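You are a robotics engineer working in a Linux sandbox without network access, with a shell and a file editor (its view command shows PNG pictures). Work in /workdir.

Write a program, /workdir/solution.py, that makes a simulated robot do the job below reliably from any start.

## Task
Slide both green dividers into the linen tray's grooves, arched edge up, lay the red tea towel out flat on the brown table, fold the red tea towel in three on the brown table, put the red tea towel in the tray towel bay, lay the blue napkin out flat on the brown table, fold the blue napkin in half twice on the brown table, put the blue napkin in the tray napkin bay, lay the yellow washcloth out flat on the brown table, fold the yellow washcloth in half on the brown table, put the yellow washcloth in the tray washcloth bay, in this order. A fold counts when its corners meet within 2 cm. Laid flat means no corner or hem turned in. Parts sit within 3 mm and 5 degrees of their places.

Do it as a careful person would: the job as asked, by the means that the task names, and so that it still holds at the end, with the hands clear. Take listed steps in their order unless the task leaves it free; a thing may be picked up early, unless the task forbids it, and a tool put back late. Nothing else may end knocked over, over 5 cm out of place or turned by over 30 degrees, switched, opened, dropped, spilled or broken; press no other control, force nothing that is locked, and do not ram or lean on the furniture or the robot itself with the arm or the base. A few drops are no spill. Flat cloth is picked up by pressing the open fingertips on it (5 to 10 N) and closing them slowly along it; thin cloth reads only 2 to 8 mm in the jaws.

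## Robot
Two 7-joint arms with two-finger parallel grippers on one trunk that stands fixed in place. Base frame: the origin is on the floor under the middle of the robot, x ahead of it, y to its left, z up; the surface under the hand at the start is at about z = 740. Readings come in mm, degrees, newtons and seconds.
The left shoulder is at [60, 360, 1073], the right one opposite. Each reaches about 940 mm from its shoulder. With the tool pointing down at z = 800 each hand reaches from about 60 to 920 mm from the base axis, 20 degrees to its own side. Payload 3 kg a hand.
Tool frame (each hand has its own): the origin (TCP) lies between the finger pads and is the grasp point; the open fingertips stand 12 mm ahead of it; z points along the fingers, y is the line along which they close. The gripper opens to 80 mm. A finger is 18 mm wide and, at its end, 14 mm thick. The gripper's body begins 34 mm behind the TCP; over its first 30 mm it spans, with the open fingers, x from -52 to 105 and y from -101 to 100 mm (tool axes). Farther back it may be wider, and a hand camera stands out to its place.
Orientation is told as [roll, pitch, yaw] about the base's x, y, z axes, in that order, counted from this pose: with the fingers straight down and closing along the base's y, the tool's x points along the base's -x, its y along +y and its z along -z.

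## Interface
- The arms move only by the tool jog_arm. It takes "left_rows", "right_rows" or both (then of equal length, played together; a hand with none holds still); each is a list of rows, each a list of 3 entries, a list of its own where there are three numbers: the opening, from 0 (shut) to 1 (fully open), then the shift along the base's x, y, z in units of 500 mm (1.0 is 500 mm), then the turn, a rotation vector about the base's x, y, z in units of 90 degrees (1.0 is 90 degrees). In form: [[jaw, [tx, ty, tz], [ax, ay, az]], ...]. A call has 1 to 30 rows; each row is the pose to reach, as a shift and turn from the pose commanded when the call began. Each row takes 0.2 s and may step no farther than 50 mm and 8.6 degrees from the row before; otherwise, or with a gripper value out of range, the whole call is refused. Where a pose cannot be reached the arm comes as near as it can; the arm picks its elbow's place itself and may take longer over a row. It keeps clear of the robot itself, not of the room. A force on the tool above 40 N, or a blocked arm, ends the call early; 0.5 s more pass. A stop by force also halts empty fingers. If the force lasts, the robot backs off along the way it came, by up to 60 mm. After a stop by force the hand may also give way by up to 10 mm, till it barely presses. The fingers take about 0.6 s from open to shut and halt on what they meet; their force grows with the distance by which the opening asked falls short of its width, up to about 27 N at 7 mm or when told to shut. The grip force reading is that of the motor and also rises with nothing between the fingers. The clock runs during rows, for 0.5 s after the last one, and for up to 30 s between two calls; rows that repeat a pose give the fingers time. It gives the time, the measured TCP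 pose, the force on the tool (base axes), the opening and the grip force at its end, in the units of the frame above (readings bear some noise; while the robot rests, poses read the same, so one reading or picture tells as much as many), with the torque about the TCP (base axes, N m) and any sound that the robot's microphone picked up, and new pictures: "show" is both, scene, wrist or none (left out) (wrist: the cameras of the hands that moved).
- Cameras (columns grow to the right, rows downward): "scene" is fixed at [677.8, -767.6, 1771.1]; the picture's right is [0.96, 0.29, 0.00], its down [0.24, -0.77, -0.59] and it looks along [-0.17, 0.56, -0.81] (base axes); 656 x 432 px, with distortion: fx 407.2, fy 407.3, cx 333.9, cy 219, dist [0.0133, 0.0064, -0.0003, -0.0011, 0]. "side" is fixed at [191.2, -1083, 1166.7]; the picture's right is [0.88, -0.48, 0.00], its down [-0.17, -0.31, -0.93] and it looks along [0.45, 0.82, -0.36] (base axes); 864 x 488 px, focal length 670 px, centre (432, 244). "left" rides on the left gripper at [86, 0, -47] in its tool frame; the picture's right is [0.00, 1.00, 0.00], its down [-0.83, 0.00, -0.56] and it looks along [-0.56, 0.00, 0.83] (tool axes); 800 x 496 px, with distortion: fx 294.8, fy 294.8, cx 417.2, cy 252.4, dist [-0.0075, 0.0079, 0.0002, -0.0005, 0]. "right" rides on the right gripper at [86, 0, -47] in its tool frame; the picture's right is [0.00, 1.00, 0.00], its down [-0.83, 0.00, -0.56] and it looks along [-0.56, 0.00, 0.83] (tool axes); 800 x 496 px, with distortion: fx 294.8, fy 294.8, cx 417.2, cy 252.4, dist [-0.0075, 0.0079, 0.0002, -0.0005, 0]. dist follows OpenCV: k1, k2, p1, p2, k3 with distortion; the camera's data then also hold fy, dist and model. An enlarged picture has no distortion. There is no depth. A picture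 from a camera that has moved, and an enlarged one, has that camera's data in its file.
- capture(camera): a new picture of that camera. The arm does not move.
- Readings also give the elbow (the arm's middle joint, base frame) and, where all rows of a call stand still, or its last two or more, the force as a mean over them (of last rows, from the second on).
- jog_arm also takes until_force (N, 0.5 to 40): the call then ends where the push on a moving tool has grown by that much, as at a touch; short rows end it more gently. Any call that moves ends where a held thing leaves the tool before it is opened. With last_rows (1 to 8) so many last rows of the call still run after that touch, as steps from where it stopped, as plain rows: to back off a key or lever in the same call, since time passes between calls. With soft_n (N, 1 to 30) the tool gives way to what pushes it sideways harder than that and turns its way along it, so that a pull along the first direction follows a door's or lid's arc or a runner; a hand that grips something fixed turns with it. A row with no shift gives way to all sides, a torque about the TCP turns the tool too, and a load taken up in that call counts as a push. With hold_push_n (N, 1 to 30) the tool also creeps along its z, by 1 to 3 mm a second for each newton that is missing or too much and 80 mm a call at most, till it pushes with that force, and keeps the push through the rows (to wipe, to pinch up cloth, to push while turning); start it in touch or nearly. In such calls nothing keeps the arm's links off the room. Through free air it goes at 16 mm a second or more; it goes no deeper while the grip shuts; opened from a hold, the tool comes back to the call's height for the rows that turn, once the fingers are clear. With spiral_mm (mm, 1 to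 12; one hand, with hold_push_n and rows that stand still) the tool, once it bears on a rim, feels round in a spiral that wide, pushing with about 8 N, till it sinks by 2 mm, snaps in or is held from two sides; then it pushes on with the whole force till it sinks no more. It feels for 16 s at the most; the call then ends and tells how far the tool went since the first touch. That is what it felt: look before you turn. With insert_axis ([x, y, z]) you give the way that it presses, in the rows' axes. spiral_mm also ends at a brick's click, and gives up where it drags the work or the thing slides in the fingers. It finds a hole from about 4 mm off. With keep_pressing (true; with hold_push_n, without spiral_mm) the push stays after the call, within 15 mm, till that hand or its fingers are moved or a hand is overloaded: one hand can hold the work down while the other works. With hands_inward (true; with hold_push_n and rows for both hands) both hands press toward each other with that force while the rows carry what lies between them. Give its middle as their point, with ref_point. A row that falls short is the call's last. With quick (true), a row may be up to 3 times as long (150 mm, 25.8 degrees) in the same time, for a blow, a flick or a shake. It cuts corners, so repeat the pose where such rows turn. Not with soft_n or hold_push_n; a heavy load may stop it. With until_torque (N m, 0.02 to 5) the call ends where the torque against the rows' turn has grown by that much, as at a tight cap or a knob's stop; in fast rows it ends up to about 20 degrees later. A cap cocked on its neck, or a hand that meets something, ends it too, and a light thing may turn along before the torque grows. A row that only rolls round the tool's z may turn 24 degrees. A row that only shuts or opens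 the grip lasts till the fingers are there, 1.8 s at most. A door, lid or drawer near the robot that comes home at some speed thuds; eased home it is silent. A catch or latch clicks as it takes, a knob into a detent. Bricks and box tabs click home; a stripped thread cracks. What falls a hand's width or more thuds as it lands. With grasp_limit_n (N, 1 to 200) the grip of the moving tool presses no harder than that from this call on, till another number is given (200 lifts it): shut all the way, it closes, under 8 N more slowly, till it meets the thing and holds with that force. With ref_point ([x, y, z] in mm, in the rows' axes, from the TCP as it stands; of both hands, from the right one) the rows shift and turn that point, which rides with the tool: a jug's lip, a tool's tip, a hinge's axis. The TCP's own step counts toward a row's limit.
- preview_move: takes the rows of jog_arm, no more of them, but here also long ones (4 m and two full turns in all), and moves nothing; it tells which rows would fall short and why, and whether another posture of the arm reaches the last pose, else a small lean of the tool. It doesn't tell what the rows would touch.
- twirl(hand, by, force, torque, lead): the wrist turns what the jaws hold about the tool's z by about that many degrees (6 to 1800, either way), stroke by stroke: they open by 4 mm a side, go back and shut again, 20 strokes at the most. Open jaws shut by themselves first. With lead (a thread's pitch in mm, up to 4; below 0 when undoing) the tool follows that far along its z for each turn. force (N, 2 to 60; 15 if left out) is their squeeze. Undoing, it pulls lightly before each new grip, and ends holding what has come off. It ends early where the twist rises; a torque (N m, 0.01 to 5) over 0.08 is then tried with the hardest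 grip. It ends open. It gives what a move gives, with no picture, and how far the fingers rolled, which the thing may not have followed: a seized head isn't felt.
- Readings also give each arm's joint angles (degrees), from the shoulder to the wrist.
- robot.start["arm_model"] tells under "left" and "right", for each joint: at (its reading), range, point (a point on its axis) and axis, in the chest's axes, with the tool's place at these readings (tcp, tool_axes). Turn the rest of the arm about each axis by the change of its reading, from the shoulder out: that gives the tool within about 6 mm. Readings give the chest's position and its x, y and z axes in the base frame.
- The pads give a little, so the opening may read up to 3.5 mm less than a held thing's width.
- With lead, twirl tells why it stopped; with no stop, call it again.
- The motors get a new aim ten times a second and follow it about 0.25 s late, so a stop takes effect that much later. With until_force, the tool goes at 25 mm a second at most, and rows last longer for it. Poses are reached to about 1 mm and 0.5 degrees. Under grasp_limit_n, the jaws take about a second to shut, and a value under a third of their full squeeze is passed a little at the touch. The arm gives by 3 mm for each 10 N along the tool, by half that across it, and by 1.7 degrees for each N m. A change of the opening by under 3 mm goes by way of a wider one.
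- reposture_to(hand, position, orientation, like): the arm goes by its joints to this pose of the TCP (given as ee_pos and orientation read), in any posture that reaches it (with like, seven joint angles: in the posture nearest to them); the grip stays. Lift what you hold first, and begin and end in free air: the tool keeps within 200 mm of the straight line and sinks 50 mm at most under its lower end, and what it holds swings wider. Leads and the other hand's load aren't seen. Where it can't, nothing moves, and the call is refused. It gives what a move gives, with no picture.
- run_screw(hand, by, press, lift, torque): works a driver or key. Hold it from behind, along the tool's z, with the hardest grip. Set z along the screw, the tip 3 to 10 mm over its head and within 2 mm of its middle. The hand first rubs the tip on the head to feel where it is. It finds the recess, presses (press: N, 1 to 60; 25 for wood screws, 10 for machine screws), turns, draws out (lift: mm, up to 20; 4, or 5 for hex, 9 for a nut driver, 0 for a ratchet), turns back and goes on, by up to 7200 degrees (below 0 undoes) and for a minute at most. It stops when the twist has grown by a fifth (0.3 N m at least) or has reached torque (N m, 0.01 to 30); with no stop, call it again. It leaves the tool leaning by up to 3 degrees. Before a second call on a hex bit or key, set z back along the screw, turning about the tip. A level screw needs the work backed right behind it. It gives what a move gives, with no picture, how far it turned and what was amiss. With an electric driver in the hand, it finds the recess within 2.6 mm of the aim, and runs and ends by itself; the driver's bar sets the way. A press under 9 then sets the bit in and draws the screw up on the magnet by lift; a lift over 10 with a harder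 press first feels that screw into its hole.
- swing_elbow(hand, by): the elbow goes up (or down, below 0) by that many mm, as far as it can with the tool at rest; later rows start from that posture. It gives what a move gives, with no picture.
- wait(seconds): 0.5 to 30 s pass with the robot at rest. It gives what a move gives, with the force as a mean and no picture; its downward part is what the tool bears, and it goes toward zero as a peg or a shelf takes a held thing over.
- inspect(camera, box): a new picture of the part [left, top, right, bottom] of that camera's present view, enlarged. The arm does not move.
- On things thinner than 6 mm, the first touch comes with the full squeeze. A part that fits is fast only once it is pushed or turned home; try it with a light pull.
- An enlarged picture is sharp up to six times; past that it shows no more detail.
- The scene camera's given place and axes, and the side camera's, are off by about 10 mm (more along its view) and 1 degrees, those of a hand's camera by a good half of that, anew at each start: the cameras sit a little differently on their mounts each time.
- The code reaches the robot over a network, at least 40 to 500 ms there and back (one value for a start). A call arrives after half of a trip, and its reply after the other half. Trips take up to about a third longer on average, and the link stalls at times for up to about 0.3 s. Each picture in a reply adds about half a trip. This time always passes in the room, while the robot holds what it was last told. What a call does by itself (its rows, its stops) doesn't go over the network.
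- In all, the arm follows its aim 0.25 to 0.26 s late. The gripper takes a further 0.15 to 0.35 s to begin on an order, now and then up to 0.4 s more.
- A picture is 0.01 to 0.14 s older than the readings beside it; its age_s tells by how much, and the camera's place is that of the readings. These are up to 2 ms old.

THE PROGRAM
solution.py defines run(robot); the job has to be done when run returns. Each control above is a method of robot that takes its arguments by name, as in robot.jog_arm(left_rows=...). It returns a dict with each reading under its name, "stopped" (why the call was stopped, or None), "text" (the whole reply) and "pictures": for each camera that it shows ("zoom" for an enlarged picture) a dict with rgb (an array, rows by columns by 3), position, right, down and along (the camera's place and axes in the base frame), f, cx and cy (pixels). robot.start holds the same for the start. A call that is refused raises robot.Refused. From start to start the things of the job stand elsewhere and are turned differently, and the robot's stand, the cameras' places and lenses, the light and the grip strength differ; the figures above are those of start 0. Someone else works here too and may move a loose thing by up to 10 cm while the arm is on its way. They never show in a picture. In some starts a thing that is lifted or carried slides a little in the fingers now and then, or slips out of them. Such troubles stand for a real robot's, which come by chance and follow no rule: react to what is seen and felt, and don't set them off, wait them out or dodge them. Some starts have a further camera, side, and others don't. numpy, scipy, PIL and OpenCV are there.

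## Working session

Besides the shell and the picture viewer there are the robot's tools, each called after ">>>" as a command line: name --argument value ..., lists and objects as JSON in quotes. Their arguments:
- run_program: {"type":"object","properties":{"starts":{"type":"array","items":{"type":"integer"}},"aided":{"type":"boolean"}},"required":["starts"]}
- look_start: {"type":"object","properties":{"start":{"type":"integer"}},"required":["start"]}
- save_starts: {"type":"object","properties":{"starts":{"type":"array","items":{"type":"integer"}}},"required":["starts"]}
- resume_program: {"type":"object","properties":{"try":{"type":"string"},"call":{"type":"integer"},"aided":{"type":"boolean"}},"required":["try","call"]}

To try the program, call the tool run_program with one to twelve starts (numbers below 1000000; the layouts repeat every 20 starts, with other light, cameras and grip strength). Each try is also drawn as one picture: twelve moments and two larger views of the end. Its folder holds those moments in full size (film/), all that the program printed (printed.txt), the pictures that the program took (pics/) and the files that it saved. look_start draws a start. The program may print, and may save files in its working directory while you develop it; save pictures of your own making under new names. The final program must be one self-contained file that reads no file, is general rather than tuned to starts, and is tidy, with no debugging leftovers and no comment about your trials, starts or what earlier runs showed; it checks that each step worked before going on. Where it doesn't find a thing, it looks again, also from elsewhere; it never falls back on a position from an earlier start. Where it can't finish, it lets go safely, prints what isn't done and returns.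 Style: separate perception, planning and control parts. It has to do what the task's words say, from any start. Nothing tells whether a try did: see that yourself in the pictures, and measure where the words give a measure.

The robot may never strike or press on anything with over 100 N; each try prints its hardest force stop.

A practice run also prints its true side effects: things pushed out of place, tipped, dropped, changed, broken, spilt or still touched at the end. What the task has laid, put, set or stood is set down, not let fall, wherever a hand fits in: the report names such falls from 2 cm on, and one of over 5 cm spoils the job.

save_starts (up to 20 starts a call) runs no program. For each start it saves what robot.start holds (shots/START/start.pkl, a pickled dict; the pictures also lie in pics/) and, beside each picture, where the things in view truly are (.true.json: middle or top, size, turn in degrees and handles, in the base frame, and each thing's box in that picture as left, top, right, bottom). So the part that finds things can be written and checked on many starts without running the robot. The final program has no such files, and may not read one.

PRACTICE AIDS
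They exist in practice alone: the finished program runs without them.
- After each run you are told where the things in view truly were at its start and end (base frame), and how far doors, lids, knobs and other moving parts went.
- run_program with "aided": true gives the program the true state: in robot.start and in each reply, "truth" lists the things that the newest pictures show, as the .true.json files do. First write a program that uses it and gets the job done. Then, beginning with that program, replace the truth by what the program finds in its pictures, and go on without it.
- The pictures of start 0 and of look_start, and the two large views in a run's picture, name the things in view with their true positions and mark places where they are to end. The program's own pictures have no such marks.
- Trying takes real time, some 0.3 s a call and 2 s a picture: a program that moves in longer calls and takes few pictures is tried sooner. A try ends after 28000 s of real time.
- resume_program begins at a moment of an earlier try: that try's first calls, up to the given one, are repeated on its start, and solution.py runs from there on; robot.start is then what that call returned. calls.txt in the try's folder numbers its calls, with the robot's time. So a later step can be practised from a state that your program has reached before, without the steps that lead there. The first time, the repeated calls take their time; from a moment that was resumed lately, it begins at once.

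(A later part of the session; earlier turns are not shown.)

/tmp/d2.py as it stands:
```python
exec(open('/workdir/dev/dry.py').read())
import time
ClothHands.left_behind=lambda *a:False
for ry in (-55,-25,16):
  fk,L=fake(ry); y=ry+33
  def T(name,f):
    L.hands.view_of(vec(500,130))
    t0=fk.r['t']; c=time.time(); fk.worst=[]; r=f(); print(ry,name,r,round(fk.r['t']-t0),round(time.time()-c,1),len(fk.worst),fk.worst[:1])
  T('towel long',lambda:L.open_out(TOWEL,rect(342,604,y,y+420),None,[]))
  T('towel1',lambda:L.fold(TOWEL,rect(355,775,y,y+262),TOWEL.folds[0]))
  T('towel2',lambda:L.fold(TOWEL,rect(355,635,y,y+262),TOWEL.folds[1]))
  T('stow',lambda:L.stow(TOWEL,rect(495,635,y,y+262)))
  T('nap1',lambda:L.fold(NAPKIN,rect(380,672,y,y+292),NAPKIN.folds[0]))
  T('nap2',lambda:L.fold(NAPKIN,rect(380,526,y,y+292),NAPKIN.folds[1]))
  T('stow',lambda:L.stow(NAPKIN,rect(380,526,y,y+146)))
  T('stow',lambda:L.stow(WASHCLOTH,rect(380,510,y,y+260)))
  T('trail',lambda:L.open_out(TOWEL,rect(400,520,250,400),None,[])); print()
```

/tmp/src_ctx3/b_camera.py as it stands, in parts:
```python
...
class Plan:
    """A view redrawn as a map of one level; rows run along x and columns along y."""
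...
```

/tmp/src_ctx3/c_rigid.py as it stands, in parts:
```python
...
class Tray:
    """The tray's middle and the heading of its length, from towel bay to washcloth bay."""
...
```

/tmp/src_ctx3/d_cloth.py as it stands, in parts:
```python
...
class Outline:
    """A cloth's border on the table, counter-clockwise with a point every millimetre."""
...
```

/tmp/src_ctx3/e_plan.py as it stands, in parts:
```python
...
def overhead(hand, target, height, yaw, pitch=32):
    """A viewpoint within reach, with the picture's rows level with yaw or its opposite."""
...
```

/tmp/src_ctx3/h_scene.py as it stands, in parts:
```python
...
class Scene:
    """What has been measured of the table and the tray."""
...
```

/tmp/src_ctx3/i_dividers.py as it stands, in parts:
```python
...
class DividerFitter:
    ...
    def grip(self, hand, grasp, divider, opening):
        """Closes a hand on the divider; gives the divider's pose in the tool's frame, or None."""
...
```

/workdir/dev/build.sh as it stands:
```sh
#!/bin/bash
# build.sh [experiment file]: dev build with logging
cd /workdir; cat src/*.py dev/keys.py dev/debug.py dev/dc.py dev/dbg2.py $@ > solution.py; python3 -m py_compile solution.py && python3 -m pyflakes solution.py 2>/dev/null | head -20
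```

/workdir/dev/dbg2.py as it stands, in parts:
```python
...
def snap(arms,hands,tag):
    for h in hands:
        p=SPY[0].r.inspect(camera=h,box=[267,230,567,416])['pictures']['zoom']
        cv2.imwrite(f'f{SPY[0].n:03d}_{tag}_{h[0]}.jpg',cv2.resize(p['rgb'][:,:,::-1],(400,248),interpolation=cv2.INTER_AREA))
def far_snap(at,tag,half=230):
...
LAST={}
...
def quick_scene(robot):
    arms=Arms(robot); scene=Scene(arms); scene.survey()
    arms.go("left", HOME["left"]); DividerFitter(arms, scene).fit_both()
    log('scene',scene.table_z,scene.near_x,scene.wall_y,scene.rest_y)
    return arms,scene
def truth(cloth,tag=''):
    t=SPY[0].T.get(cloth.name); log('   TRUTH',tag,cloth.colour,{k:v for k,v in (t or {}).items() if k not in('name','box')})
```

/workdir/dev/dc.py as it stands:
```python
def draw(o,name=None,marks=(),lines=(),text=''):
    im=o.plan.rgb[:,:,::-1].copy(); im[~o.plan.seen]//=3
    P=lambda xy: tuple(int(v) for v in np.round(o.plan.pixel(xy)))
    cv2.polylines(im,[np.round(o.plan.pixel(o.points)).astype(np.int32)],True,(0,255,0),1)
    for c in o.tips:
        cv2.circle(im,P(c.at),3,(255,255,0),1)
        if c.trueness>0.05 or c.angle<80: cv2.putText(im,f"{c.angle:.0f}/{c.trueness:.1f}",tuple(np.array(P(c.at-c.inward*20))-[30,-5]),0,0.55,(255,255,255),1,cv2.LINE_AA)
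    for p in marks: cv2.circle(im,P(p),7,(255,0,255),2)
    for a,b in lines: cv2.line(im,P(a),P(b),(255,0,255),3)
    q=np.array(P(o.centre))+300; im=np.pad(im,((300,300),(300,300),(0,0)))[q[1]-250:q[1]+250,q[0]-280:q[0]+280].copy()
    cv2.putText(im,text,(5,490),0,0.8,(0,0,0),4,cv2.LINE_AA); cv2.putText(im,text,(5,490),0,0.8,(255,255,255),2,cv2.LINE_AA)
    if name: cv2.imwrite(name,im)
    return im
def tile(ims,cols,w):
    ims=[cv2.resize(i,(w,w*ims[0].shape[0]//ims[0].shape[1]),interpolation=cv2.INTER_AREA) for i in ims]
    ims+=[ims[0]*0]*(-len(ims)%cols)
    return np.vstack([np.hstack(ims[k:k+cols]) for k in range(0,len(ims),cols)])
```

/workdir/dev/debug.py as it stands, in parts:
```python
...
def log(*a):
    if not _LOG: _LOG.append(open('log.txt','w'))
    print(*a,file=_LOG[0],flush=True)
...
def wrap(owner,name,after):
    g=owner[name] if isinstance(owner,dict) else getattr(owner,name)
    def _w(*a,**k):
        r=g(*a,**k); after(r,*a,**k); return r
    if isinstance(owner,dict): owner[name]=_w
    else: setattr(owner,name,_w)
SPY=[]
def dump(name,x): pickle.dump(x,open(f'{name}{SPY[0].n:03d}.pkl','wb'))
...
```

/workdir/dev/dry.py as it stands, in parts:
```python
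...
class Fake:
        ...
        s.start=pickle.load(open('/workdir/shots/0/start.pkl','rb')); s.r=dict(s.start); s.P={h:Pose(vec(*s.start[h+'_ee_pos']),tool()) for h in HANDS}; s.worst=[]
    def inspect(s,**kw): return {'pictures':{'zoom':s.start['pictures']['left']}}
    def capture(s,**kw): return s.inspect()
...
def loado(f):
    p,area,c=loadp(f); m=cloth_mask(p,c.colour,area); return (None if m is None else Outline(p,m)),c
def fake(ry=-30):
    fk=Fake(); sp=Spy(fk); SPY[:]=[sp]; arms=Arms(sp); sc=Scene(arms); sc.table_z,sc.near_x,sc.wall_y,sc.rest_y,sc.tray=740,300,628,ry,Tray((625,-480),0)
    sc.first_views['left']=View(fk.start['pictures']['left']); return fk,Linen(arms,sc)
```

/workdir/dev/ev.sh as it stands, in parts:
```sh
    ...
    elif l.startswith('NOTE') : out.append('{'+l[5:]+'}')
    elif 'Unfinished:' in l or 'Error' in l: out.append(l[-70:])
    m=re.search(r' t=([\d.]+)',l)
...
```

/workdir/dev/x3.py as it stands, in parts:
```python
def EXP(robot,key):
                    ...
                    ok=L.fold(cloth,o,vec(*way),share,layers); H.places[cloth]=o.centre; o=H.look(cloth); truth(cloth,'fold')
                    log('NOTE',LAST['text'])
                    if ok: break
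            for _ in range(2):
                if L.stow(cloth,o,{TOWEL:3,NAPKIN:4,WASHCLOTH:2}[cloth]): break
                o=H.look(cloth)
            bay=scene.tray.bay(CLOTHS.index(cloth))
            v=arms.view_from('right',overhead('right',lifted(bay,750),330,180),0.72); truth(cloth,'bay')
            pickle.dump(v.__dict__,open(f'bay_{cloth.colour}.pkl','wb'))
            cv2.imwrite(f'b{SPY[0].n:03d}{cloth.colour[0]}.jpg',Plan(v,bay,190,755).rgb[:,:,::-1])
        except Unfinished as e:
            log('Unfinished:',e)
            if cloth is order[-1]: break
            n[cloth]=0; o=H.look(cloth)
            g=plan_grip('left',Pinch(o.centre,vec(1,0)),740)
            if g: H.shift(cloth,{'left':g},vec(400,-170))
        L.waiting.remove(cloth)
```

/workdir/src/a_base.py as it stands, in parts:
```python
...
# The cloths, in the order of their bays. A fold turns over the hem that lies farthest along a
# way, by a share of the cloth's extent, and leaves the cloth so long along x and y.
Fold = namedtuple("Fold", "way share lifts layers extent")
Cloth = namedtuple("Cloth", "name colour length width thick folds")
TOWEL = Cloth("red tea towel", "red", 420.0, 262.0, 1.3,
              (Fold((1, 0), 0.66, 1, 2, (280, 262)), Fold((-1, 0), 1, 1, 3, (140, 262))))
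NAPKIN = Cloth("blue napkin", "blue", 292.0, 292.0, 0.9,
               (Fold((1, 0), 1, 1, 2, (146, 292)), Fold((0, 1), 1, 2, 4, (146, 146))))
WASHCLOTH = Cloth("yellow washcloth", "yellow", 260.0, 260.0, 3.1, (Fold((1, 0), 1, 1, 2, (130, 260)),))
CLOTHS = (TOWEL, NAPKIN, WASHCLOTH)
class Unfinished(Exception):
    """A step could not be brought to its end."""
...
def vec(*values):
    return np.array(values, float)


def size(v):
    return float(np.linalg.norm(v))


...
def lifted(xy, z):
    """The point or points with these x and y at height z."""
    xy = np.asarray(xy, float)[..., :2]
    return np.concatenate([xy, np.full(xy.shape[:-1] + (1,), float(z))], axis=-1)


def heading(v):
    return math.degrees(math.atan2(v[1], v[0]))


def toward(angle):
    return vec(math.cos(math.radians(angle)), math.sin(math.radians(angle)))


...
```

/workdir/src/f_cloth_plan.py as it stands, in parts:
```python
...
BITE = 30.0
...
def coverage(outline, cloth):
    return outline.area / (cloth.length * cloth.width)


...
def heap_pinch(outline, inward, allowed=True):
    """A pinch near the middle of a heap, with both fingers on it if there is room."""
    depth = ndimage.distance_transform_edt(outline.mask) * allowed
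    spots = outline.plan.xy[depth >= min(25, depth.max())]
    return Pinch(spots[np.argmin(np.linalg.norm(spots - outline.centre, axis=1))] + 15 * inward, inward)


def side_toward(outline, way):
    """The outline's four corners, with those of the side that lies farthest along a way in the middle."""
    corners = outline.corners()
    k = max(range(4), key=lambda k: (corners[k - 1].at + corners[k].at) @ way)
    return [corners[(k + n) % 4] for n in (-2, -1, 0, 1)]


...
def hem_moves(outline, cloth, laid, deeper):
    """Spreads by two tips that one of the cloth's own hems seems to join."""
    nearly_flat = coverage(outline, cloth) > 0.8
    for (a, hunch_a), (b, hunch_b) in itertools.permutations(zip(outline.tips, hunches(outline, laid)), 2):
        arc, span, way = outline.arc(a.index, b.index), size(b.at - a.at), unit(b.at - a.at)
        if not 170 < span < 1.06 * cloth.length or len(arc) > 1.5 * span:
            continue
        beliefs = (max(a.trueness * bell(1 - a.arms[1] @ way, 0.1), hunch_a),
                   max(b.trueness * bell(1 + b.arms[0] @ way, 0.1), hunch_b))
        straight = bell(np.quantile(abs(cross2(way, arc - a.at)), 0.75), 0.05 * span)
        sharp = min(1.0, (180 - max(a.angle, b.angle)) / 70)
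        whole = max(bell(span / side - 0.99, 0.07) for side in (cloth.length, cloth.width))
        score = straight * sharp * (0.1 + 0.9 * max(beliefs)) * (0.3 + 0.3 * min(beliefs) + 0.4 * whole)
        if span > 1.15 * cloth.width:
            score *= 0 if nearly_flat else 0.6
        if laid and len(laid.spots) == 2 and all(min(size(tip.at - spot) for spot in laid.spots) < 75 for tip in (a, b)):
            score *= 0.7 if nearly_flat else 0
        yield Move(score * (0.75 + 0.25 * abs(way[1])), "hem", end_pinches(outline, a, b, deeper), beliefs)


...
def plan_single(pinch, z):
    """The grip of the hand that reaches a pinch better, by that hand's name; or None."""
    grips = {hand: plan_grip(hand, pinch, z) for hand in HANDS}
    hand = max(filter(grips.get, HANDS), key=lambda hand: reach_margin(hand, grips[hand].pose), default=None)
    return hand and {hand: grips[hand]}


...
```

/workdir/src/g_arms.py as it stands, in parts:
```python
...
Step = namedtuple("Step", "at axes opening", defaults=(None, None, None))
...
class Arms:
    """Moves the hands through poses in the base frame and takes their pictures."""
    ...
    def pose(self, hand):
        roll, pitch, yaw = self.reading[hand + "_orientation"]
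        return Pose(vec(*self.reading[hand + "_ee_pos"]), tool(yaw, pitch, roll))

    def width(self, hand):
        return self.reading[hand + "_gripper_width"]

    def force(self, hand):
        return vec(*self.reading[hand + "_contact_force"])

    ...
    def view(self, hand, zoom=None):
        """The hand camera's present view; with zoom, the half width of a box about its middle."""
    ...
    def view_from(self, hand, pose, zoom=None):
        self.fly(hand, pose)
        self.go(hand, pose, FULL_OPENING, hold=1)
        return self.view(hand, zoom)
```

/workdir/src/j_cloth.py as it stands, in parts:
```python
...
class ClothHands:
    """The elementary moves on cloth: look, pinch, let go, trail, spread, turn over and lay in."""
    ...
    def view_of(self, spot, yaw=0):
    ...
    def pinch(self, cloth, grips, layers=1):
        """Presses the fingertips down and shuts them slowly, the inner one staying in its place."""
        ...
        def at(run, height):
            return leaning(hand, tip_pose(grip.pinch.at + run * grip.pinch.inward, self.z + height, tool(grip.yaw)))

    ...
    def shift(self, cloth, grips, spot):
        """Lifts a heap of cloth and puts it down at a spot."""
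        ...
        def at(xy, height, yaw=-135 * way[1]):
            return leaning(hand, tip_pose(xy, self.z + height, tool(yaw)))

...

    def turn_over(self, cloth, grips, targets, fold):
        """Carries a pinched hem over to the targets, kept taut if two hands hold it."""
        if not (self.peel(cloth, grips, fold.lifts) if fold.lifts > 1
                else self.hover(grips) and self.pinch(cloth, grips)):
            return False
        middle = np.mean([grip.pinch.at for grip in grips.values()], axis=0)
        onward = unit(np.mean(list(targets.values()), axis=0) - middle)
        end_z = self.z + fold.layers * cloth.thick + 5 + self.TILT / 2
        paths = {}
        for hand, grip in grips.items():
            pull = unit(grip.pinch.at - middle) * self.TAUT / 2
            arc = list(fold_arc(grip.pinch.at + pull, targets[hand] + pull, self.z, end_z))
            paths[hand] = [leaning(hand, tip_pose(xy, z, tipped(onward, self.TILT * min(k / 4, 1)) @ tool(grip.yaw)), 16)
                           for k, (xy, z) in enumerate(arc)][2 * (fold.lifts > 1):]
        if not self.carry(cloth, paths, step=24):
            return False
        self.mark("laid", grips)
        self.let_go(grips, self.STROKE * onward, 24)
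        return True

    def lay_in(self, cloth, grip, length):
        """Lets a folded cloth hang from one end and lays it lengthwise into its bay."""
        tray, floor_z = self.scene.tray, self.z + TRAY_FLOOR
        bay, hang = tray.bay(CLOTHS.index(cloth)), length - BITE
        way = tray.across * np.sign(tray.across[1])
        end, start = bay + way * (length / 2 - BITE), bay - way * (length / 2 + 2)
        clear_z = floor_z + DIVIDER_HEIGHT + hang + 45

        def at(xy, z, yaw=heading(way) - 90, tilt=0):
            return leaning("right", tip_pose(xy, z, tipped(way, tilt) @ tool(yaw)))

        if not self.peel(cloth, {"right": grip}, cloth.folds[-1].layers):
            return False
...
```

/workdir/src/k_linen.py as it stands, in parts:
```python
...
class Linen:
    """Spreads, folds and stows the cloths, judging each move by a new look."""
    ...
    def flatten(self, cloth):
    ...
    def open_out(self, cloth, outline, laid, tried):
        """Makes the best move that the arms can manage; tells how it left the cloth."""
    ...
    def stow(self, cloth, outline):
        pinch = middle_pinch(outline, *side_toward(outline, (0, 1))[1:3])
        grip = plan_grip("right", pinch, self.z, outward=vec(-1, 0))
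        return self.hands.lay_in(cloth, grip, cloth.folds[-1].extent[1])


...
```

View /workdir/v/a.png

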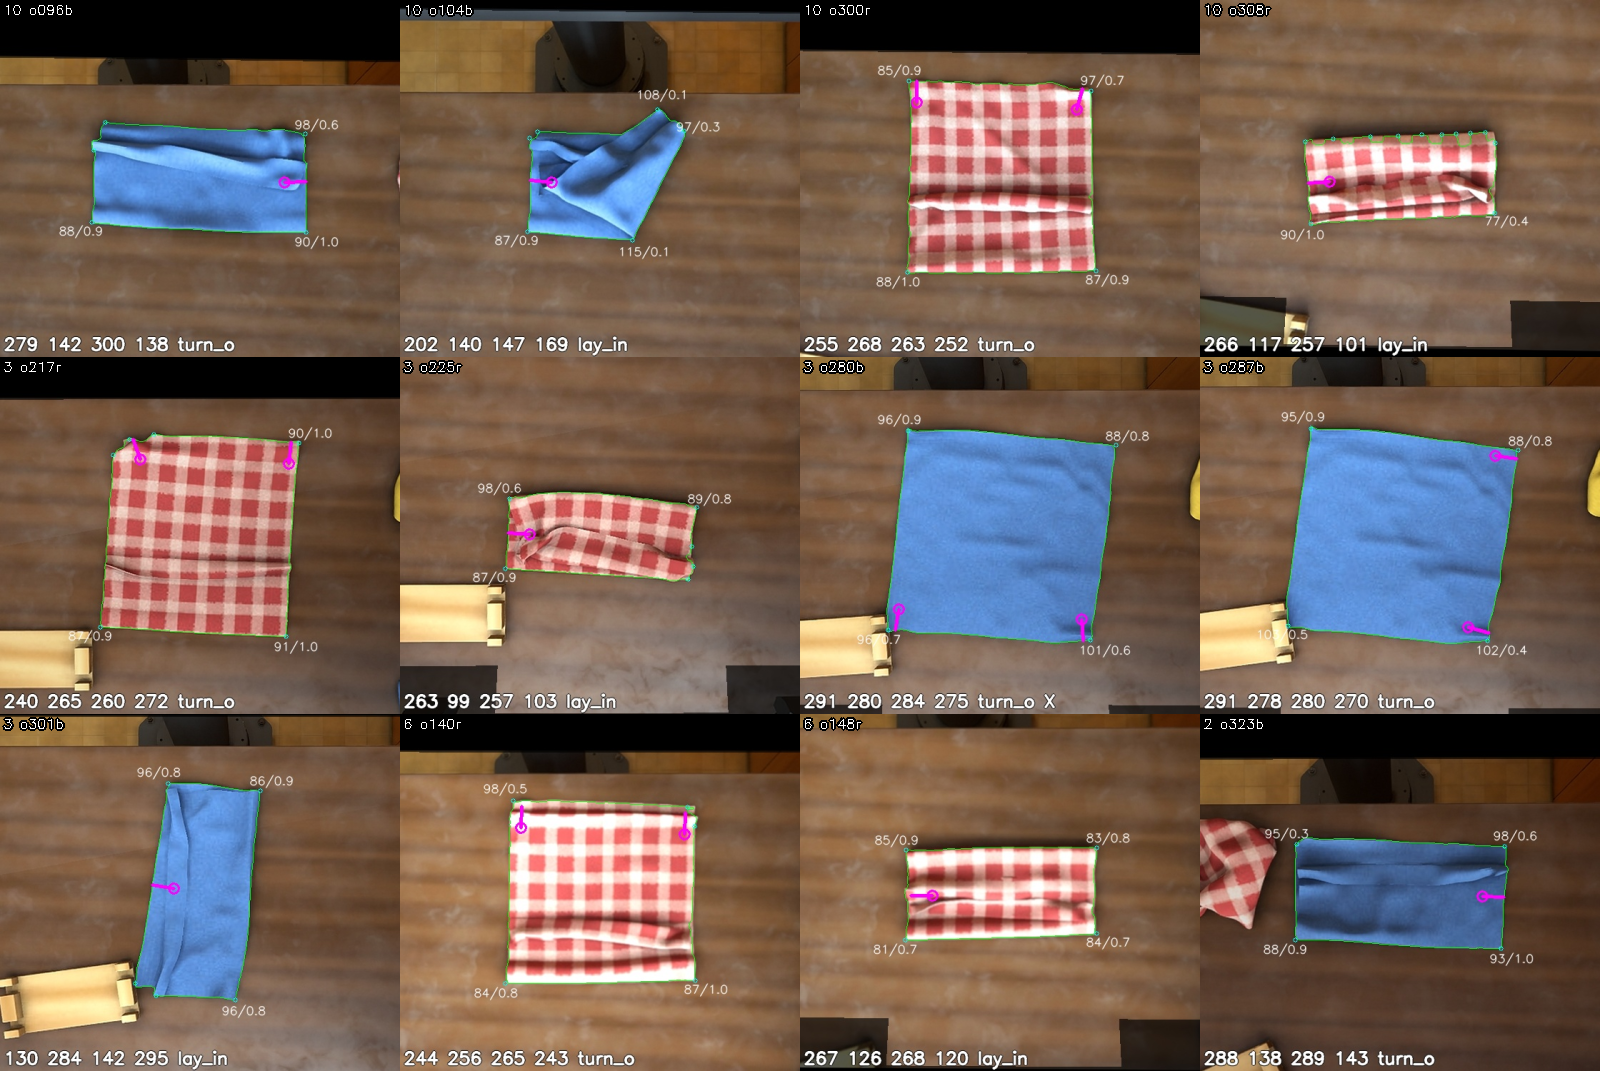

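```bash
cd /workdir && python3 - <<'E'
import re
def sub(f,a,b,n=1):
    s=open(f).read(); assert s.count(a)>=1,(f,a); open(f,'w').write(s.replace(a,b) if n==0 else s.replace(a,b,n))
sub('src/a_base.py','''# way, by a share of the cloth's extent, and leaves the cloth so long along x and y.
''','''# way, by a share of the cloth's extent, and leaves the cloth so long along x and y. The folded
# cloth is carried by the end that lies farthest along its handle.
''')
sub('src/a_base.py','"name colour length width thick folds"','"name colour length width thick handle folds"')
sub('src/a_base.py','262.0, 1.3,\n','262.0, 1.3, (0, -1),\n')
sub('src/a_base.py','292.0, 0.9,\n','292.0, 0.9, (0, 1),\n')
sub('src/a_base.py','260.0, 3.1, (Fold','260.0, 3.1, (0, 1),\n                  (Fold')
sub('src/j_cloth.py','way = tray.across * np.sign(tray.across[1])','way = tray.across * np.sign(tray.across @ cloth.handle)')
sub('src/j_cloth.py','def at(xy, z, yaw=heading(way) - 90, tilt=0):','def at(xy, z, yaw=grip.yaw + heading(way) - heading(-grip.pinch.inward), tilt=0):')
sub('src/k_linen.py','side_toward(outline, (0, 1))[1:3])','side_toward(outline, cloth.handle)[1:3])')
sub('src/k_linen.py','return self.hands.lay_in(','return bool(grip) and self.hands.lay_in(')
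E
cat > dev/x5.py <<'E'
VARS=[(14,45,30),(25,45,30),(14,38,22),(14,0,30),(25,0,22),(0,45,30)]
def wide(arms,hands,tag):
    for h in hands:
        p=SPY[0].r.inspect(camera=h,box=[217,168,617,416])['pictures']['zoom']
        cv2.imwrite(f'f{SPY[0].n:03d}_{tag}_{h[0]}.jpg',cv2.resize(p['rgb'][:,:,::-1],(480,298),interpolation=cv2.INTER_AREA))
def EXP(robot,key):
    arms,scene=quick_scene(robot); L=Linen(arms,scene); H=L.hands
    order=[[TOWEL,NAPKIN,WASHCLOTH],[NAPKIN,TOWEL,WASHCLOTH]][key%2]
    if key>=10: order=order[2:]+order[:2]
    L.waiting=order[:]; n={}; k=[key//2]
    def variant(v):
        global BITE
        ClothHands.TILT,ClothHands.STROKE,BITE=map(float,v); LAST['v']=v
    def mark(what,hands):
        who=sys._getframe(1).f_code.co_name
        if who=='lay_in': far_snap(arms.pose('right').at-(0,0,120 if what!='down' else 0),what)
        elif what=='laid' and (who=='turn_over' or LAST.get('cov',0)>0.8): wide(arms,list(hands)[-1:],who[:4])
        if what=='laid': LAST['tag']='%d,%d,%d'%LAST['v']; log('NOTE',who[0],LAST['tag'],[arms.width(h) for h in hands],[arms.force(h) for h in hands])
    H.mark=mark
    lb=ClothHands.left_behind
    def left_behind(s,cloth,hand,pinch):
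        r=lb(s,cloth,hand,pinch); log('NOTE behind',r,arms.width(hand))
        v=arms.view(hand); pickle.dump((v.__dict__,tuple(pinch),cloth.colour),open(f'lb{SPY[0].n:03d}.pkl','wb')); cv2.imwrite(f'l{SPY[0].n:03d}{cloth.colour[0]}.jpg',v.rgb[:,:,::-1])
        return r and s.misses<2
    ClothHands.left_behind=left_behind
    lk=ClothHands.look
    def look(s,c):
        n[c]=n.get(c,0)+1
        if n[c]>13: raise Unfinished('enough')
        if arms.reading['t']>900: raise Unfinished('time')
        o=lk(s,c); LAST['cov']=coverage(o,c); k[0]+=1; variant(VARS[k[0]%6]); return o
    ClothHands.look=look
    global is_flat
    fl=is_flat
    def is_flat(o,c):
        if fl(o,c): return True
        cs=side_toward(o,(1,0)); sides=[size(cs[k].at-cs[k-1].at) for k in range(4)]
        LAST['near']=LAST.get('near',0)+(coverage(o,c)>0.88)
        return LAST['near']>3 and abs(np.array(sides)-(c.width,c.length)*2).max()<32 and min(t.trueness for t in cs)>0.1
    for cloth in order:
        try:
            LAST['near']=0
            o=L.flatten(cloth); truth(cloth,'flat'); n[cloth]=0; log('NOTE FLAT')
            for fold in cloth.folds:
                for _ in range(3):
                    ok=L.fold(cloth,o,fold); H.places[cloth]=o.centre; o=H.look(cloth); truth(cloth,'fold')
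                    log('NOTE',LAST['text'])
                    if ok: break
            variant(VARS[0])
            for _ in range(3):
                if L.stow(cloth,o): break
                o=H.look(cloth); variant(VARS[0])
            bay=scene.tray.bay(CLOTHS.index(cloth))
            v=arms.view_from('right',overhead('right',lifted(bay,750),330,180),0.72); truth(cloth,'bay')
            pickle.dump((v.__dict__,scene.tray.middle,scene.tray.angle),open(f'bay_{cloth.colour}.pkl','wb'))
            cv2.imwrite(f'b{SPY[0].n:03d}{cloth.colour[0]}.jpg',Plan(v,bay,190,755).rgb[:,:,::-1])
        except Unfinished as e:
            log('Unfinished:',e)
            if cloth is order[-1] or arms.reading['t']>780: break
            n[cloth]=0; o=H.look(cloth)
            g=plan_single(heap_pinch(o,vec(1,0)),740)
            if g: H.shift(cloth,g,vec(400,-170))
        L.waiting.remove(cloth)
        if arms.reading['t']>800: break
E
dev/build.sh && python3 /tmp/d2.py | grep -v "0 \[\]$" | grep -v "^$\|array"; cat > /tmp/d3.py <<'E'
exec(open('/workdir/dev/dry.py').read())
import time
ims=[];bad=0
fs=sorted(glob.glob('/workdir/runs/010_start[0-7]/p*.pkl'))[5::11]
for f in fs:
    o,c=loado(f)
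    if o is None: continue
    fk,L=fake(); L.hands.places[c]=o.centre; L.hands.view_of(o.centre); t0=fk.r['t']; fk.worst=[]; cp=time.time()
    draw0=LAST.update(o=o,name='/tmp/q.jpg',text=f[18:])
    try: r=L.open_out(c,o,None,[])
    except Unfinished as e: r=None; print(f,e)
    ims.append(cv2.imread('/tmp/q.jpg'))
    if fk.worst: print(f[18:],r and r.kind,round(fk.r['t']-t0),round(time.time()-cp,1),len(fk.worst),fk.worst[:1])
print(len(ims)); cv2.imwrite('/workdir/v/a.png',tile(ims[:30],6,300))
E
python3 /tmp/d3.py
```

```text
23
```

View /workdir/v/a.png

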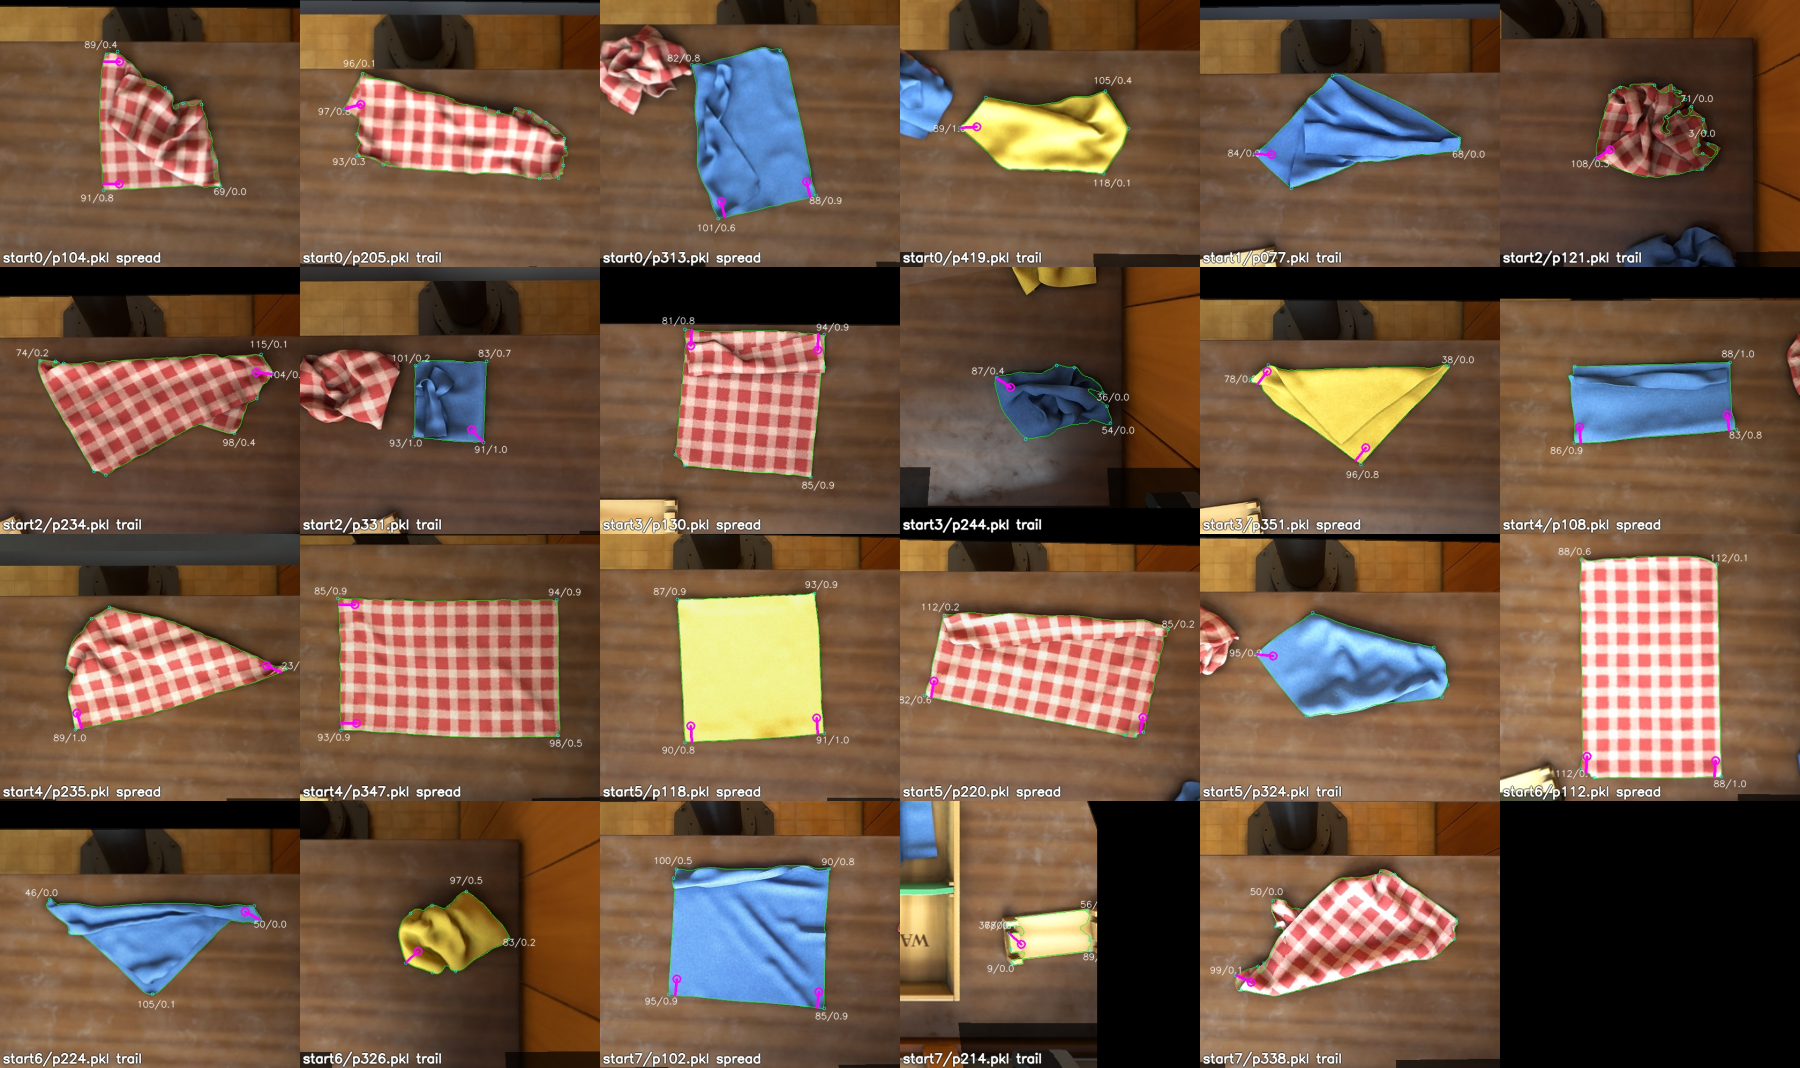

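```bash
cd /workdir && sed -i 's/(0.1 + 0.9 \* max(beliefs))/(0.25 + 0.75 * max(beliefs))/' src/f_cloth_plan.py && cat > dev/x4.py <<'E'
def rect(x0,x1,y0,y1,a=0):
    p=Plan.__new__(Plan); p.origin=vec(100,-300); p.cell=1.; st=np.arange(860.); p.xy=p.origin+np.stack(np.meshgrid(st,st,indexing='ij'),-1); p.seen=np.ones((860,860),bool); p.rgb=np.zeros((860,860,3),np.uint8)
    d=p.xy-((x0+x1)/2,(y0+y1)/2)
    return Outline(p,(abs(d@toward(a))<(x1-x0)/2)&(abs(d@toward(a+90))<(y1-y0)/2))
def EXP(robot,key):
    arms=Arms(robot); sc=Scene(arms); ry=[-55,-25,16][key%3]; sc.table_z,sc.near_x,sc.wall_y,sc.rest_y,sc.tray=810,300,628,ry,Tray((625,-480),0)
    L=Linen.__new__(Linen); L.arms,L.scene,L.z=arms,sc,810; H=L.hands=ClothHands(arms,sc); y=ry+33
    H.holding=lambda *h:True; arms.view=lambda *a:None; H.left_behind=lambda *a:False; arms.width=lambda h:3
    ClothHands.TILT=[14,25,25][key%3]
    mv=arms.move
    def move(paths,**k):
        if 'hold_push_n' in k: return True
        r=mv(paths,**k)
        if not r: log('NOTE FAILED',sys._getframe(1).f_code.co_name,[(arms.pose(h).at-Step(*p[-1]).at) for h,p in paths.items() if Step(*p[-1]).at is not None])
        return r
    arms.move=move
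    wrap(Arms,'can_move',lambda r,*a: log('NOTE can_move',r)); wrap(Arms,'fly',lambda r,s,h,p: r or log('NOTE nofly',h,p.at))
    A=[lambda:L.open_out(TOWEL,rect(400,520,250,400),None,[]),lambda:L.open_out(TOWEL,rect(342,604,y,y+420),None,[]),lambda:L.open_out(TOWEL,rect(342,604,y,y+420,20),None,[]),
       lambda:L.open_out(TOWEL,rect(342,604,y,y+420,-20),None,[]),lambda:L.open_out(NAPKIN,rect(380,672,y,y+292,40),None,[]),lambda:L.open_out(TOWEL,rect(355,775,y,y+262),None,[]),
       lambda:L.open_out(NAPKIN,rect(400,520,-150,-20),None,[])]
    B=[lambda:L.fold(TOWEL,rect(355,775,y,y+262),TOWEL.folds[0]),lambda:L.fold(TOWEL,rect(355,635,y,y+262),TOWEL.folds[1]),lambda:L.stow(TOWEL,rect(495,635,y,y+262)),
       lambda:L.fold(NAPKIN,rect(380,672,y,y+292),NAPKIN.folds[0]),lambda:L.fold(NAPKIN,rect(380,526,y,y+292),NAPKIN.folds[1]),lambda:L.stow(NAPKIN,rect(380,526,y,y+146)),
       lambda:L.stow(WASHCLOTH,rect(380,510,y,y+260))]
    for i,f in enumerate(A if key<3 else B):
        H.view_of(vec(500,130)); t=arms.reading['t']; r=f(); log('NOTE',i,r and getattr(r,'kind',r),round(arms.reading['t']-t))
E
dev/build.sh dev/x4.py
```

```text
(no output)
```

>>> run_program --starts '[0,1,2,3,4,5]' --aided true

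```text
start 0: the program ran to its end; ended at 236 s after 89 calls; force stops 0; side effects: none; picture: runs/012_start0/film.png
truly, at the start (base frame, mm): tray divider middle [779.0, -143.0, 771.0], turned 1.0 degrees; tray divider middle [827.0, -142.0, 771.0], turned 1.0 degrees; red tea towel middle [449.0, 341.0, 761.0]; brown table top [655.0, -60.0, 740.0], turned 90.0 degrees; tray towel bay top [434.0, -480.0, 748.0], turned 90.0 degrees; blue napkin middle [675.0, 374.0, 756.0]; tray napkin bay top [625.0, -480.0, 748.0], turned 90.0 degrees; yellow washcloth middle [716.0, 123.0, 758.0]; tray washcloth bay top [817.0, -480.0, 748.0], turned 90.0 degrees; slotted rest middle [803.0, -142.0, 750.0], turned -89.0 degrees; linen tray middle [625.0, -480.0, 762.0], turned 0.0 degrees
truly, at the end (base frame, mm): tray divider middle [779.0, -143.0, 771.0], turned 1.0 degrees; tray divider middle [827.0, -142.0, 771.0], turned 1.0 degrees; red tea towel middle [449.0, 341.0, 761.0]; brown table top [655.0, -60.0, 740.0], turned 90.0 degrees; tray towel bay top [434.0, -480.0, 748.0], turned 90.0 degrees; blue napkin middle [675.0, 374.0, 756.0]; tray napkin bay top [625.0, -480.0, 748.0], turned 90.0 degrees; yellow washcloth middle [716.0, 123.0, 758.0]; tray washcloth bay top [817.0, -480.0, 748.0], turned 90.0 degrees; slotted rest middle [803.0, -142.0, 750.0], turned -89.0 degrees

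start 1: the program ran to its end; ended at 220 s after 85 calls; force stops 0; side effects: none; picture: runs/012_start1/film.png
truly, at the start (base frame, mm): tray divider middle [652.0, -155.0, 771.0], turned 9.0 degrees; tray divider middle [699.0, -147.0, 771.0], turned 9.0 degrees; red tea towel middle [449.0, 341.0, 761.0]; brown table top [655.0, -60.0, 740.0], turned 90.0 degrees; tray towel bay top [434.0, -480.0, 748.0], turned 90.0 degrees; blue napkin middle [675.0, 374.0, 756.0]; tray napkin bay top [625.0, -480.0, 748.0], turned 90.0 degrees; yellow washcloth middle [716.0, 123.0, 758.0]; tray washcloth bay top [817.0, -480.0, 748.0], turned 90.0 degrees; slotted rest middle [675.0, -151.0, 750.0], turned -81.0 degrees; linen tray middle [625.0, -480.0, 762.0], turned 0.0 degrees
truly, at the end (base frame, mm): tray divider middle [652.0, -155.0, 771.0], turned 9.0 degrees; tray divider middle [699.0, -147.0, 771.0], turned 9.0 degrees; red tea towel middle [449.0, 341.0, 761.0]; brown table top [655.0, -60.0, 740.0], turned 90.0 degrees; tray towel bay top [434.0, -480.0, 748.0], turned 90.0 degrees; blue napkin middle [675.0, 374.0, 756.0]; tray napkin bay top [625.0, -480.0, 748.0], turned 90.0 degrees; yellow washcloth middle [716.0, 123.0, 758.0]; tray washcloth bay top [817.0, -480.0, 748.0], turned 90.0 degrees; slotted rest middle [675.0, -151.0, 750.0], turned -81.0 degrees

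start 2: the program ran to its end; ended at 217 s after 82 calls; force stops 0; side effects: none; picture: runs/012_start2/film.png
truly, at the start (base frame, mm): tray divider middle [682.0, -152.0, 771.0], turned 24.0 degrees; tray divider middle [726.0, -133.0, 771.0], turned 24.0 degrees; red tea towel middle [449.0, 341.0, 761.0]; brown table top [655.0, -60.0, 740.0], turned 90.0 degrees; tray towel bay top [434.0, -480.0, 748.0], turned 90.0 degrees; blue napkin middle [675.0, 374.0, 756.0]; tray napkin bay top [625.0, -480.0, 748.0], turned 90.0 degrees; yellow washcloth middle [716.0, 123.0, 758.0]; tray washcloth bay top [817.0, -480.0, 748.0], turned 90.0 degrees; slotted rest middle [704.0, -142.0, 750.0], turned -66.0 degrees; linen tray middle [625.0, -480.0, 762.0], turned 0.0 degrees
truly, at the end (base frame, mm): tray divider middle [682.0, -152.0, 771.0], turned 24.0 degrees; tray divider middle [726.0, -133.0, 771.0], turned 24.0 degrees; red tea towel middle [449.0, 341.0, 761.0]; tray towel bay top [434.0, -480.0, 748.0], turned 90.0 degrees; blue napkin middle [675.0, 374.0, 756.0]; tray napkin bay top [625.0, -480.0, 748.0], turned 90.0 degrees; yellow washcloth middle [716.0, 123.0, 758.0]; tray washcloth bay top [817.0, -480.0, 748.0], turned 90.0 degrees; slotted rest middle [704.0, -142.0, 750.0], turned -66.0 degrees

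start 3: the program ran to its end; ended at 199 s after 81 calls; force stops 0; side effects: none; picture: runs/012_start3/film.png
truly, at the start (base frame, mm): tray divider middle [644.0, -118.0, 771.0], turned 0.0 degrees; tray divider middle [692.0, -118.0, 771.0], turned 0.0 degrees; red tea towel middle [449.0, 340.0, 761.0]; brown table top [655.0, -60.0, 740.0], turned 90.0 degrees; tray towel bay top [434.0, -480.0, 748.0], turned 90.0 degrees; blue napkin middle [675.0, 374.0, 756.0]; tray napkin bay top [625.0, -480.0, 748.0], turned 90.0 degrees; yellow washcloth middle [716.0, 122.0, 758.0]; tray washcloth bay top [817.0, -480.0, 748.0], turned 90.0 degrees; slotted rest middle [668.0, -118.0, 750.0], turned -90.0 degrees; linen tray middle [625.0, -480.0, 762.0], turned 0.0 degrees
truly, at the end (base frame, mm): tray divider middle [644.0, -118.0, 771.0], turned 0.0 degrees; tray divider middle [692.0, -118.0, 771.0], turned 0.0 degrees; red tea towel middle [449.0, 340.0, 761.0]; brown table top [655.0, -60.0, 740.0], turned 90.0 degrees; tray towel bay top [434.0, -480.0, 748.0], turned 90.0 degrees; blue napkin middle [675.0, 374.0, 756.0]; tray napkin bay top [625.0, -480.0, 748.0], turned 90.0 degrees; yellow washcloth middle [716.0, 122.0, 758.0]; tray washcloth bay top [817.0, -480.0, 748.0], turned 90.0 degrees; linen tray middle [625.0, -480.0, 762.0], turned 0.0 degrees; slotted rest middle [668.0, -118.0, 750.0], turned -90.0 degrees

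start 4: the program ran to its end; ended at 227 s after 81 calls; force stops 0; side effects: none; picture: runs/012_start4/film.png
truly, at the start (base frame, mm): tray divider middle [728.0, -74.0, 771.0], turned -1.0 degrees; tray divider middle [776.0, -75.0, 771.0], turned -1.0 degrees; red tea towel middle [399.0, 390.0, 761.0]; brown table top [605.0, -10.0, 740.0], turned 90.0 degrees; tray towel bay top [384.0, -430.0, 748.0], turned 90.0 degrees; blue napkin middle [625.0, 424.0, 756.0]; tray napkin bay top [575.0, -430.0, 748.0], turned 90.0 degrees; yellow washcloth middle [666.0, 172.0, 758.0]; tray washcloth bay top [767.0, -430.0, 748.0], turned 90.0 degrees; linen tray middle [575.0, -430.0, 762.0], turned 0.0 degrees; slotted rest middle [752.0, -75.0, 750.0], turned -91.0 degrees
truly, at the end (base frame, mm): tray divider middle [728.0, -74.0, 771.0], turned -1.0 degrees; tray divider middle [776.0, -75.0, 771.0], turned -1.0 degrees; red tea towel middle [399.0, 390.0, 761.0]; brown table top [605.0, -10.0, 740.0], turned 90.0 degrees; tray towel bay top [384.0, -430.0, 748.0], turned 90.0 degrees; blue napkin middle [625.0, 424.0, 756.0]; tray napkin bay top [575.0, -430.0, 748.0], turned 90.0 degrees; yellow washcloth middle [666.0, 172.0, 758.0]; tray washcloth bay top [767.0, -430.0, 748.0], turned 90.0 degrees; linen tray middle [575.0, -430.0, 762.0], turned 0.0 degrees; slotted rest middle [752.0, -75.0, 750.0], turned -91.0 degrees

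start 5: the program ran to its end; ended at 213 s after 81 calls; force stops 0; side effects: none; picture: runs/012_start5/film.png
truly, at the start (base frame, mm): tray divider middle [786.0, -131.0, 771.0], turned 2.0 degrees; tray divider middle [834.0, -129.0, 771.0], turned 2.0 degrees; red tea towel middle [449.0, 340.0, 761.0]; brown table top [655.0, -60.0, 740.0], turned 90.0 degrees; tray towel bay top [434.0, -480.0, 748.0], turned 90.0 degrees; blue napkin middle [675.0, 374.0, 756.0]; tray napkin bay top [625.0, -480.0, 748.0], turned 90.0 degrees; yellow washcloth middle [716.0, 122.0, 758.0]; tray washcloth bay top [817.0, -480.0, 748.0], turned 90.0 degrees; linen tray middle [625.0, -480.0, 762.0], turned 0.0 degrees; slotted rest middle [810.0, -130.0, 750.0], turned -88.0 degrees
truly, at the end (base frame, mm): tray divider middle [786.0, -131.0, 771.0], turned 2.0 degrees; tray divider middle [834.0, -129.0, 771.0], turned 2.0 degrees; red tea towel middle [449.0, 340.0, 761.0]; brown table top [655.0, -60.0, 740.0], turned 90.0 degrees; tray towel bay top [434.0, -480.0, 748.0], turned 90.0 degrees; blue napkin middle [675.0, 374.0, 756.0]; tray napkin bay top [625.0, -480.0, 748.0], turned 90.0 degrees; yellow washcloth middle [716.0, 122.0, 758.0]; tray washcloth bay top [817.0, -480.0, 748.0], turned 90.0 degrees; linen tray middle [625.0, -480.0, 762.0], turned 0.0 degrees; slotted rest middle [810.0, -130.0, 750.0], turned -88.0 degrees
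```

```bash
cd /workdir; for s in 0 1 2 3 4 5; do echo "== $s: $(grep -h "^NOTE\|REFUSED\|Error\|STOP" runs/012_start$s/log.txt | sed 's/NOTE //' | cut -c1-170 | tr '\n' '|')"; done; python3 - <<'E'
import re,glob,collections
T=collections.defaultdict(list); ey=[]
for f in glob.glob('/workdir/runs/012_start*/log.txt'):
    t0=0
    for l in open(f):
        m=re.match(r'\[\d+\] (\S+) t=([\d.]+)',l)
        if m: T[m[1]].append(float(m[2])-t0); t0=float(m[2])
        ey+=[int(x) for x in re.findall(r'l:.*?E\[-?\d+,(-?\d+)',l)]
for k,v in T.items(): print(k,len(v),round(sum(v)/len(v),1),round(max(v),1))
print(max(ey))
E
```

```text
== 0: 0 trail 23|can_move False|   REFUSED reposture_to it found no way there; nothing moved|nofly left [354.5   9.  952.3]|   REFUSED reposture_to it found no way there; nothing moved|nofly left [354.5   9.  952.3]|   REFUSED reposture_to it found no way there; nothing moved|nofly left [591.5   9.  952.3]|   REFUSED reposture_to it found no way there; nothing moved|nofly left [591.5   9.  952.3]|1 trail 51|can_move True|2 hem 24|can_move True|3 hem 24|can_move True|4 hem 21|can_move True|5 hem 22|6 trail 21|
== 1: 0 trail 22|   REFUSED reposture_to it found no way there; nothing moved|nofly right [591.5  39.  952.3]|   REFUSED reposture_to it found no way there; nothing moved|nofly right [591.5  39.  952.3]|   REFUSED reposture_to it found no way there; nothing moved|nofly right [354.5  39.  952.3]|   REFUSED reposture_to it found no way there; nothing moved|nofly right [354.5  39.  952.3]|1 trail 33|can_move True|2 hem 23|can_move True|3 hem 24|can_move True|4 hem 25|can_move True|5 hem 22|6 trail 21|
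== 2: 0 trail 22|can_move True|1 hem 23|can_move True|2 hem 25|can_move True|3 hem 24|can_move True|[58] let_go<spread t=155.7 STOP in row 3 (left hand): the arm was blocked (forearm on something outside); the commanded pose l:[386.9,338.8,931.7][5.9,1.7,-90.4] F[-1.2  |FAILED let_go [array([ -0.6,   0.3, -33. ]), array([  0.6,  -2. , -29.3])]|4 hem 23|[59] fly<clear_for t=157.4 hand posi orie like STOP (left hand): the arm was blocked (forearm on something outside); the commanded pose is now t l:[386.5,338.4,932.7][5.9|nofly right [ 400. -380. 1050.]|[60] clear_for<view_of t=158.9 STOP in row 2 (left hand): the arm was blocked (forearm on something outside); the commanded pose r:[434.8,-78.8,975.5][-18.4,2.8,78.3] F[-|FAILED go [array([ 34.8, 301.2, -74.5])]|can_move True|5 hem 23|6 trail 22|
== 3: 0 True 17|1 True 16|2 True 31|3 True 16|4 True 14|5 True 27|6 True 31|
== 4: 0 True 19|1 True 18|2 True 34|3 True 19|4 True 16|5 True 30|6 True 34|
== 5: 0 True 20|1 True 16|2 True 32|3 True 19|4 True 15|5 True 28|6 True 32|
fly<clear_for 47 3.2 4.4
fly<view_of 42 3.7 4.7
view_of<EXP 42 1.4 2.0
fly<hover 70 3.6 6.2
pinch<trail 8 1.8 1.9
carry<trail 21 4.5 6.9
let_go<trail 24 1.2 1.6
pinch<spread 13 2.2 2.8
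carry<spread 26 4.8 5.7
let_go<spread 39 1.5 2.8
clear_for<view_of 1 1.5 1.5
pinch<turn_over 9 1.9 2.1
carry<turn_over 12 3.9 5.5
let_go<turn_over 36 1.6 3.9
pinch<peel 12 1.9 2.1
carry<peel 12 1.9 2.1
carry<lay_in 36 3.8 6.1
let_go<lay_in 27 1.4 2.1
530
```

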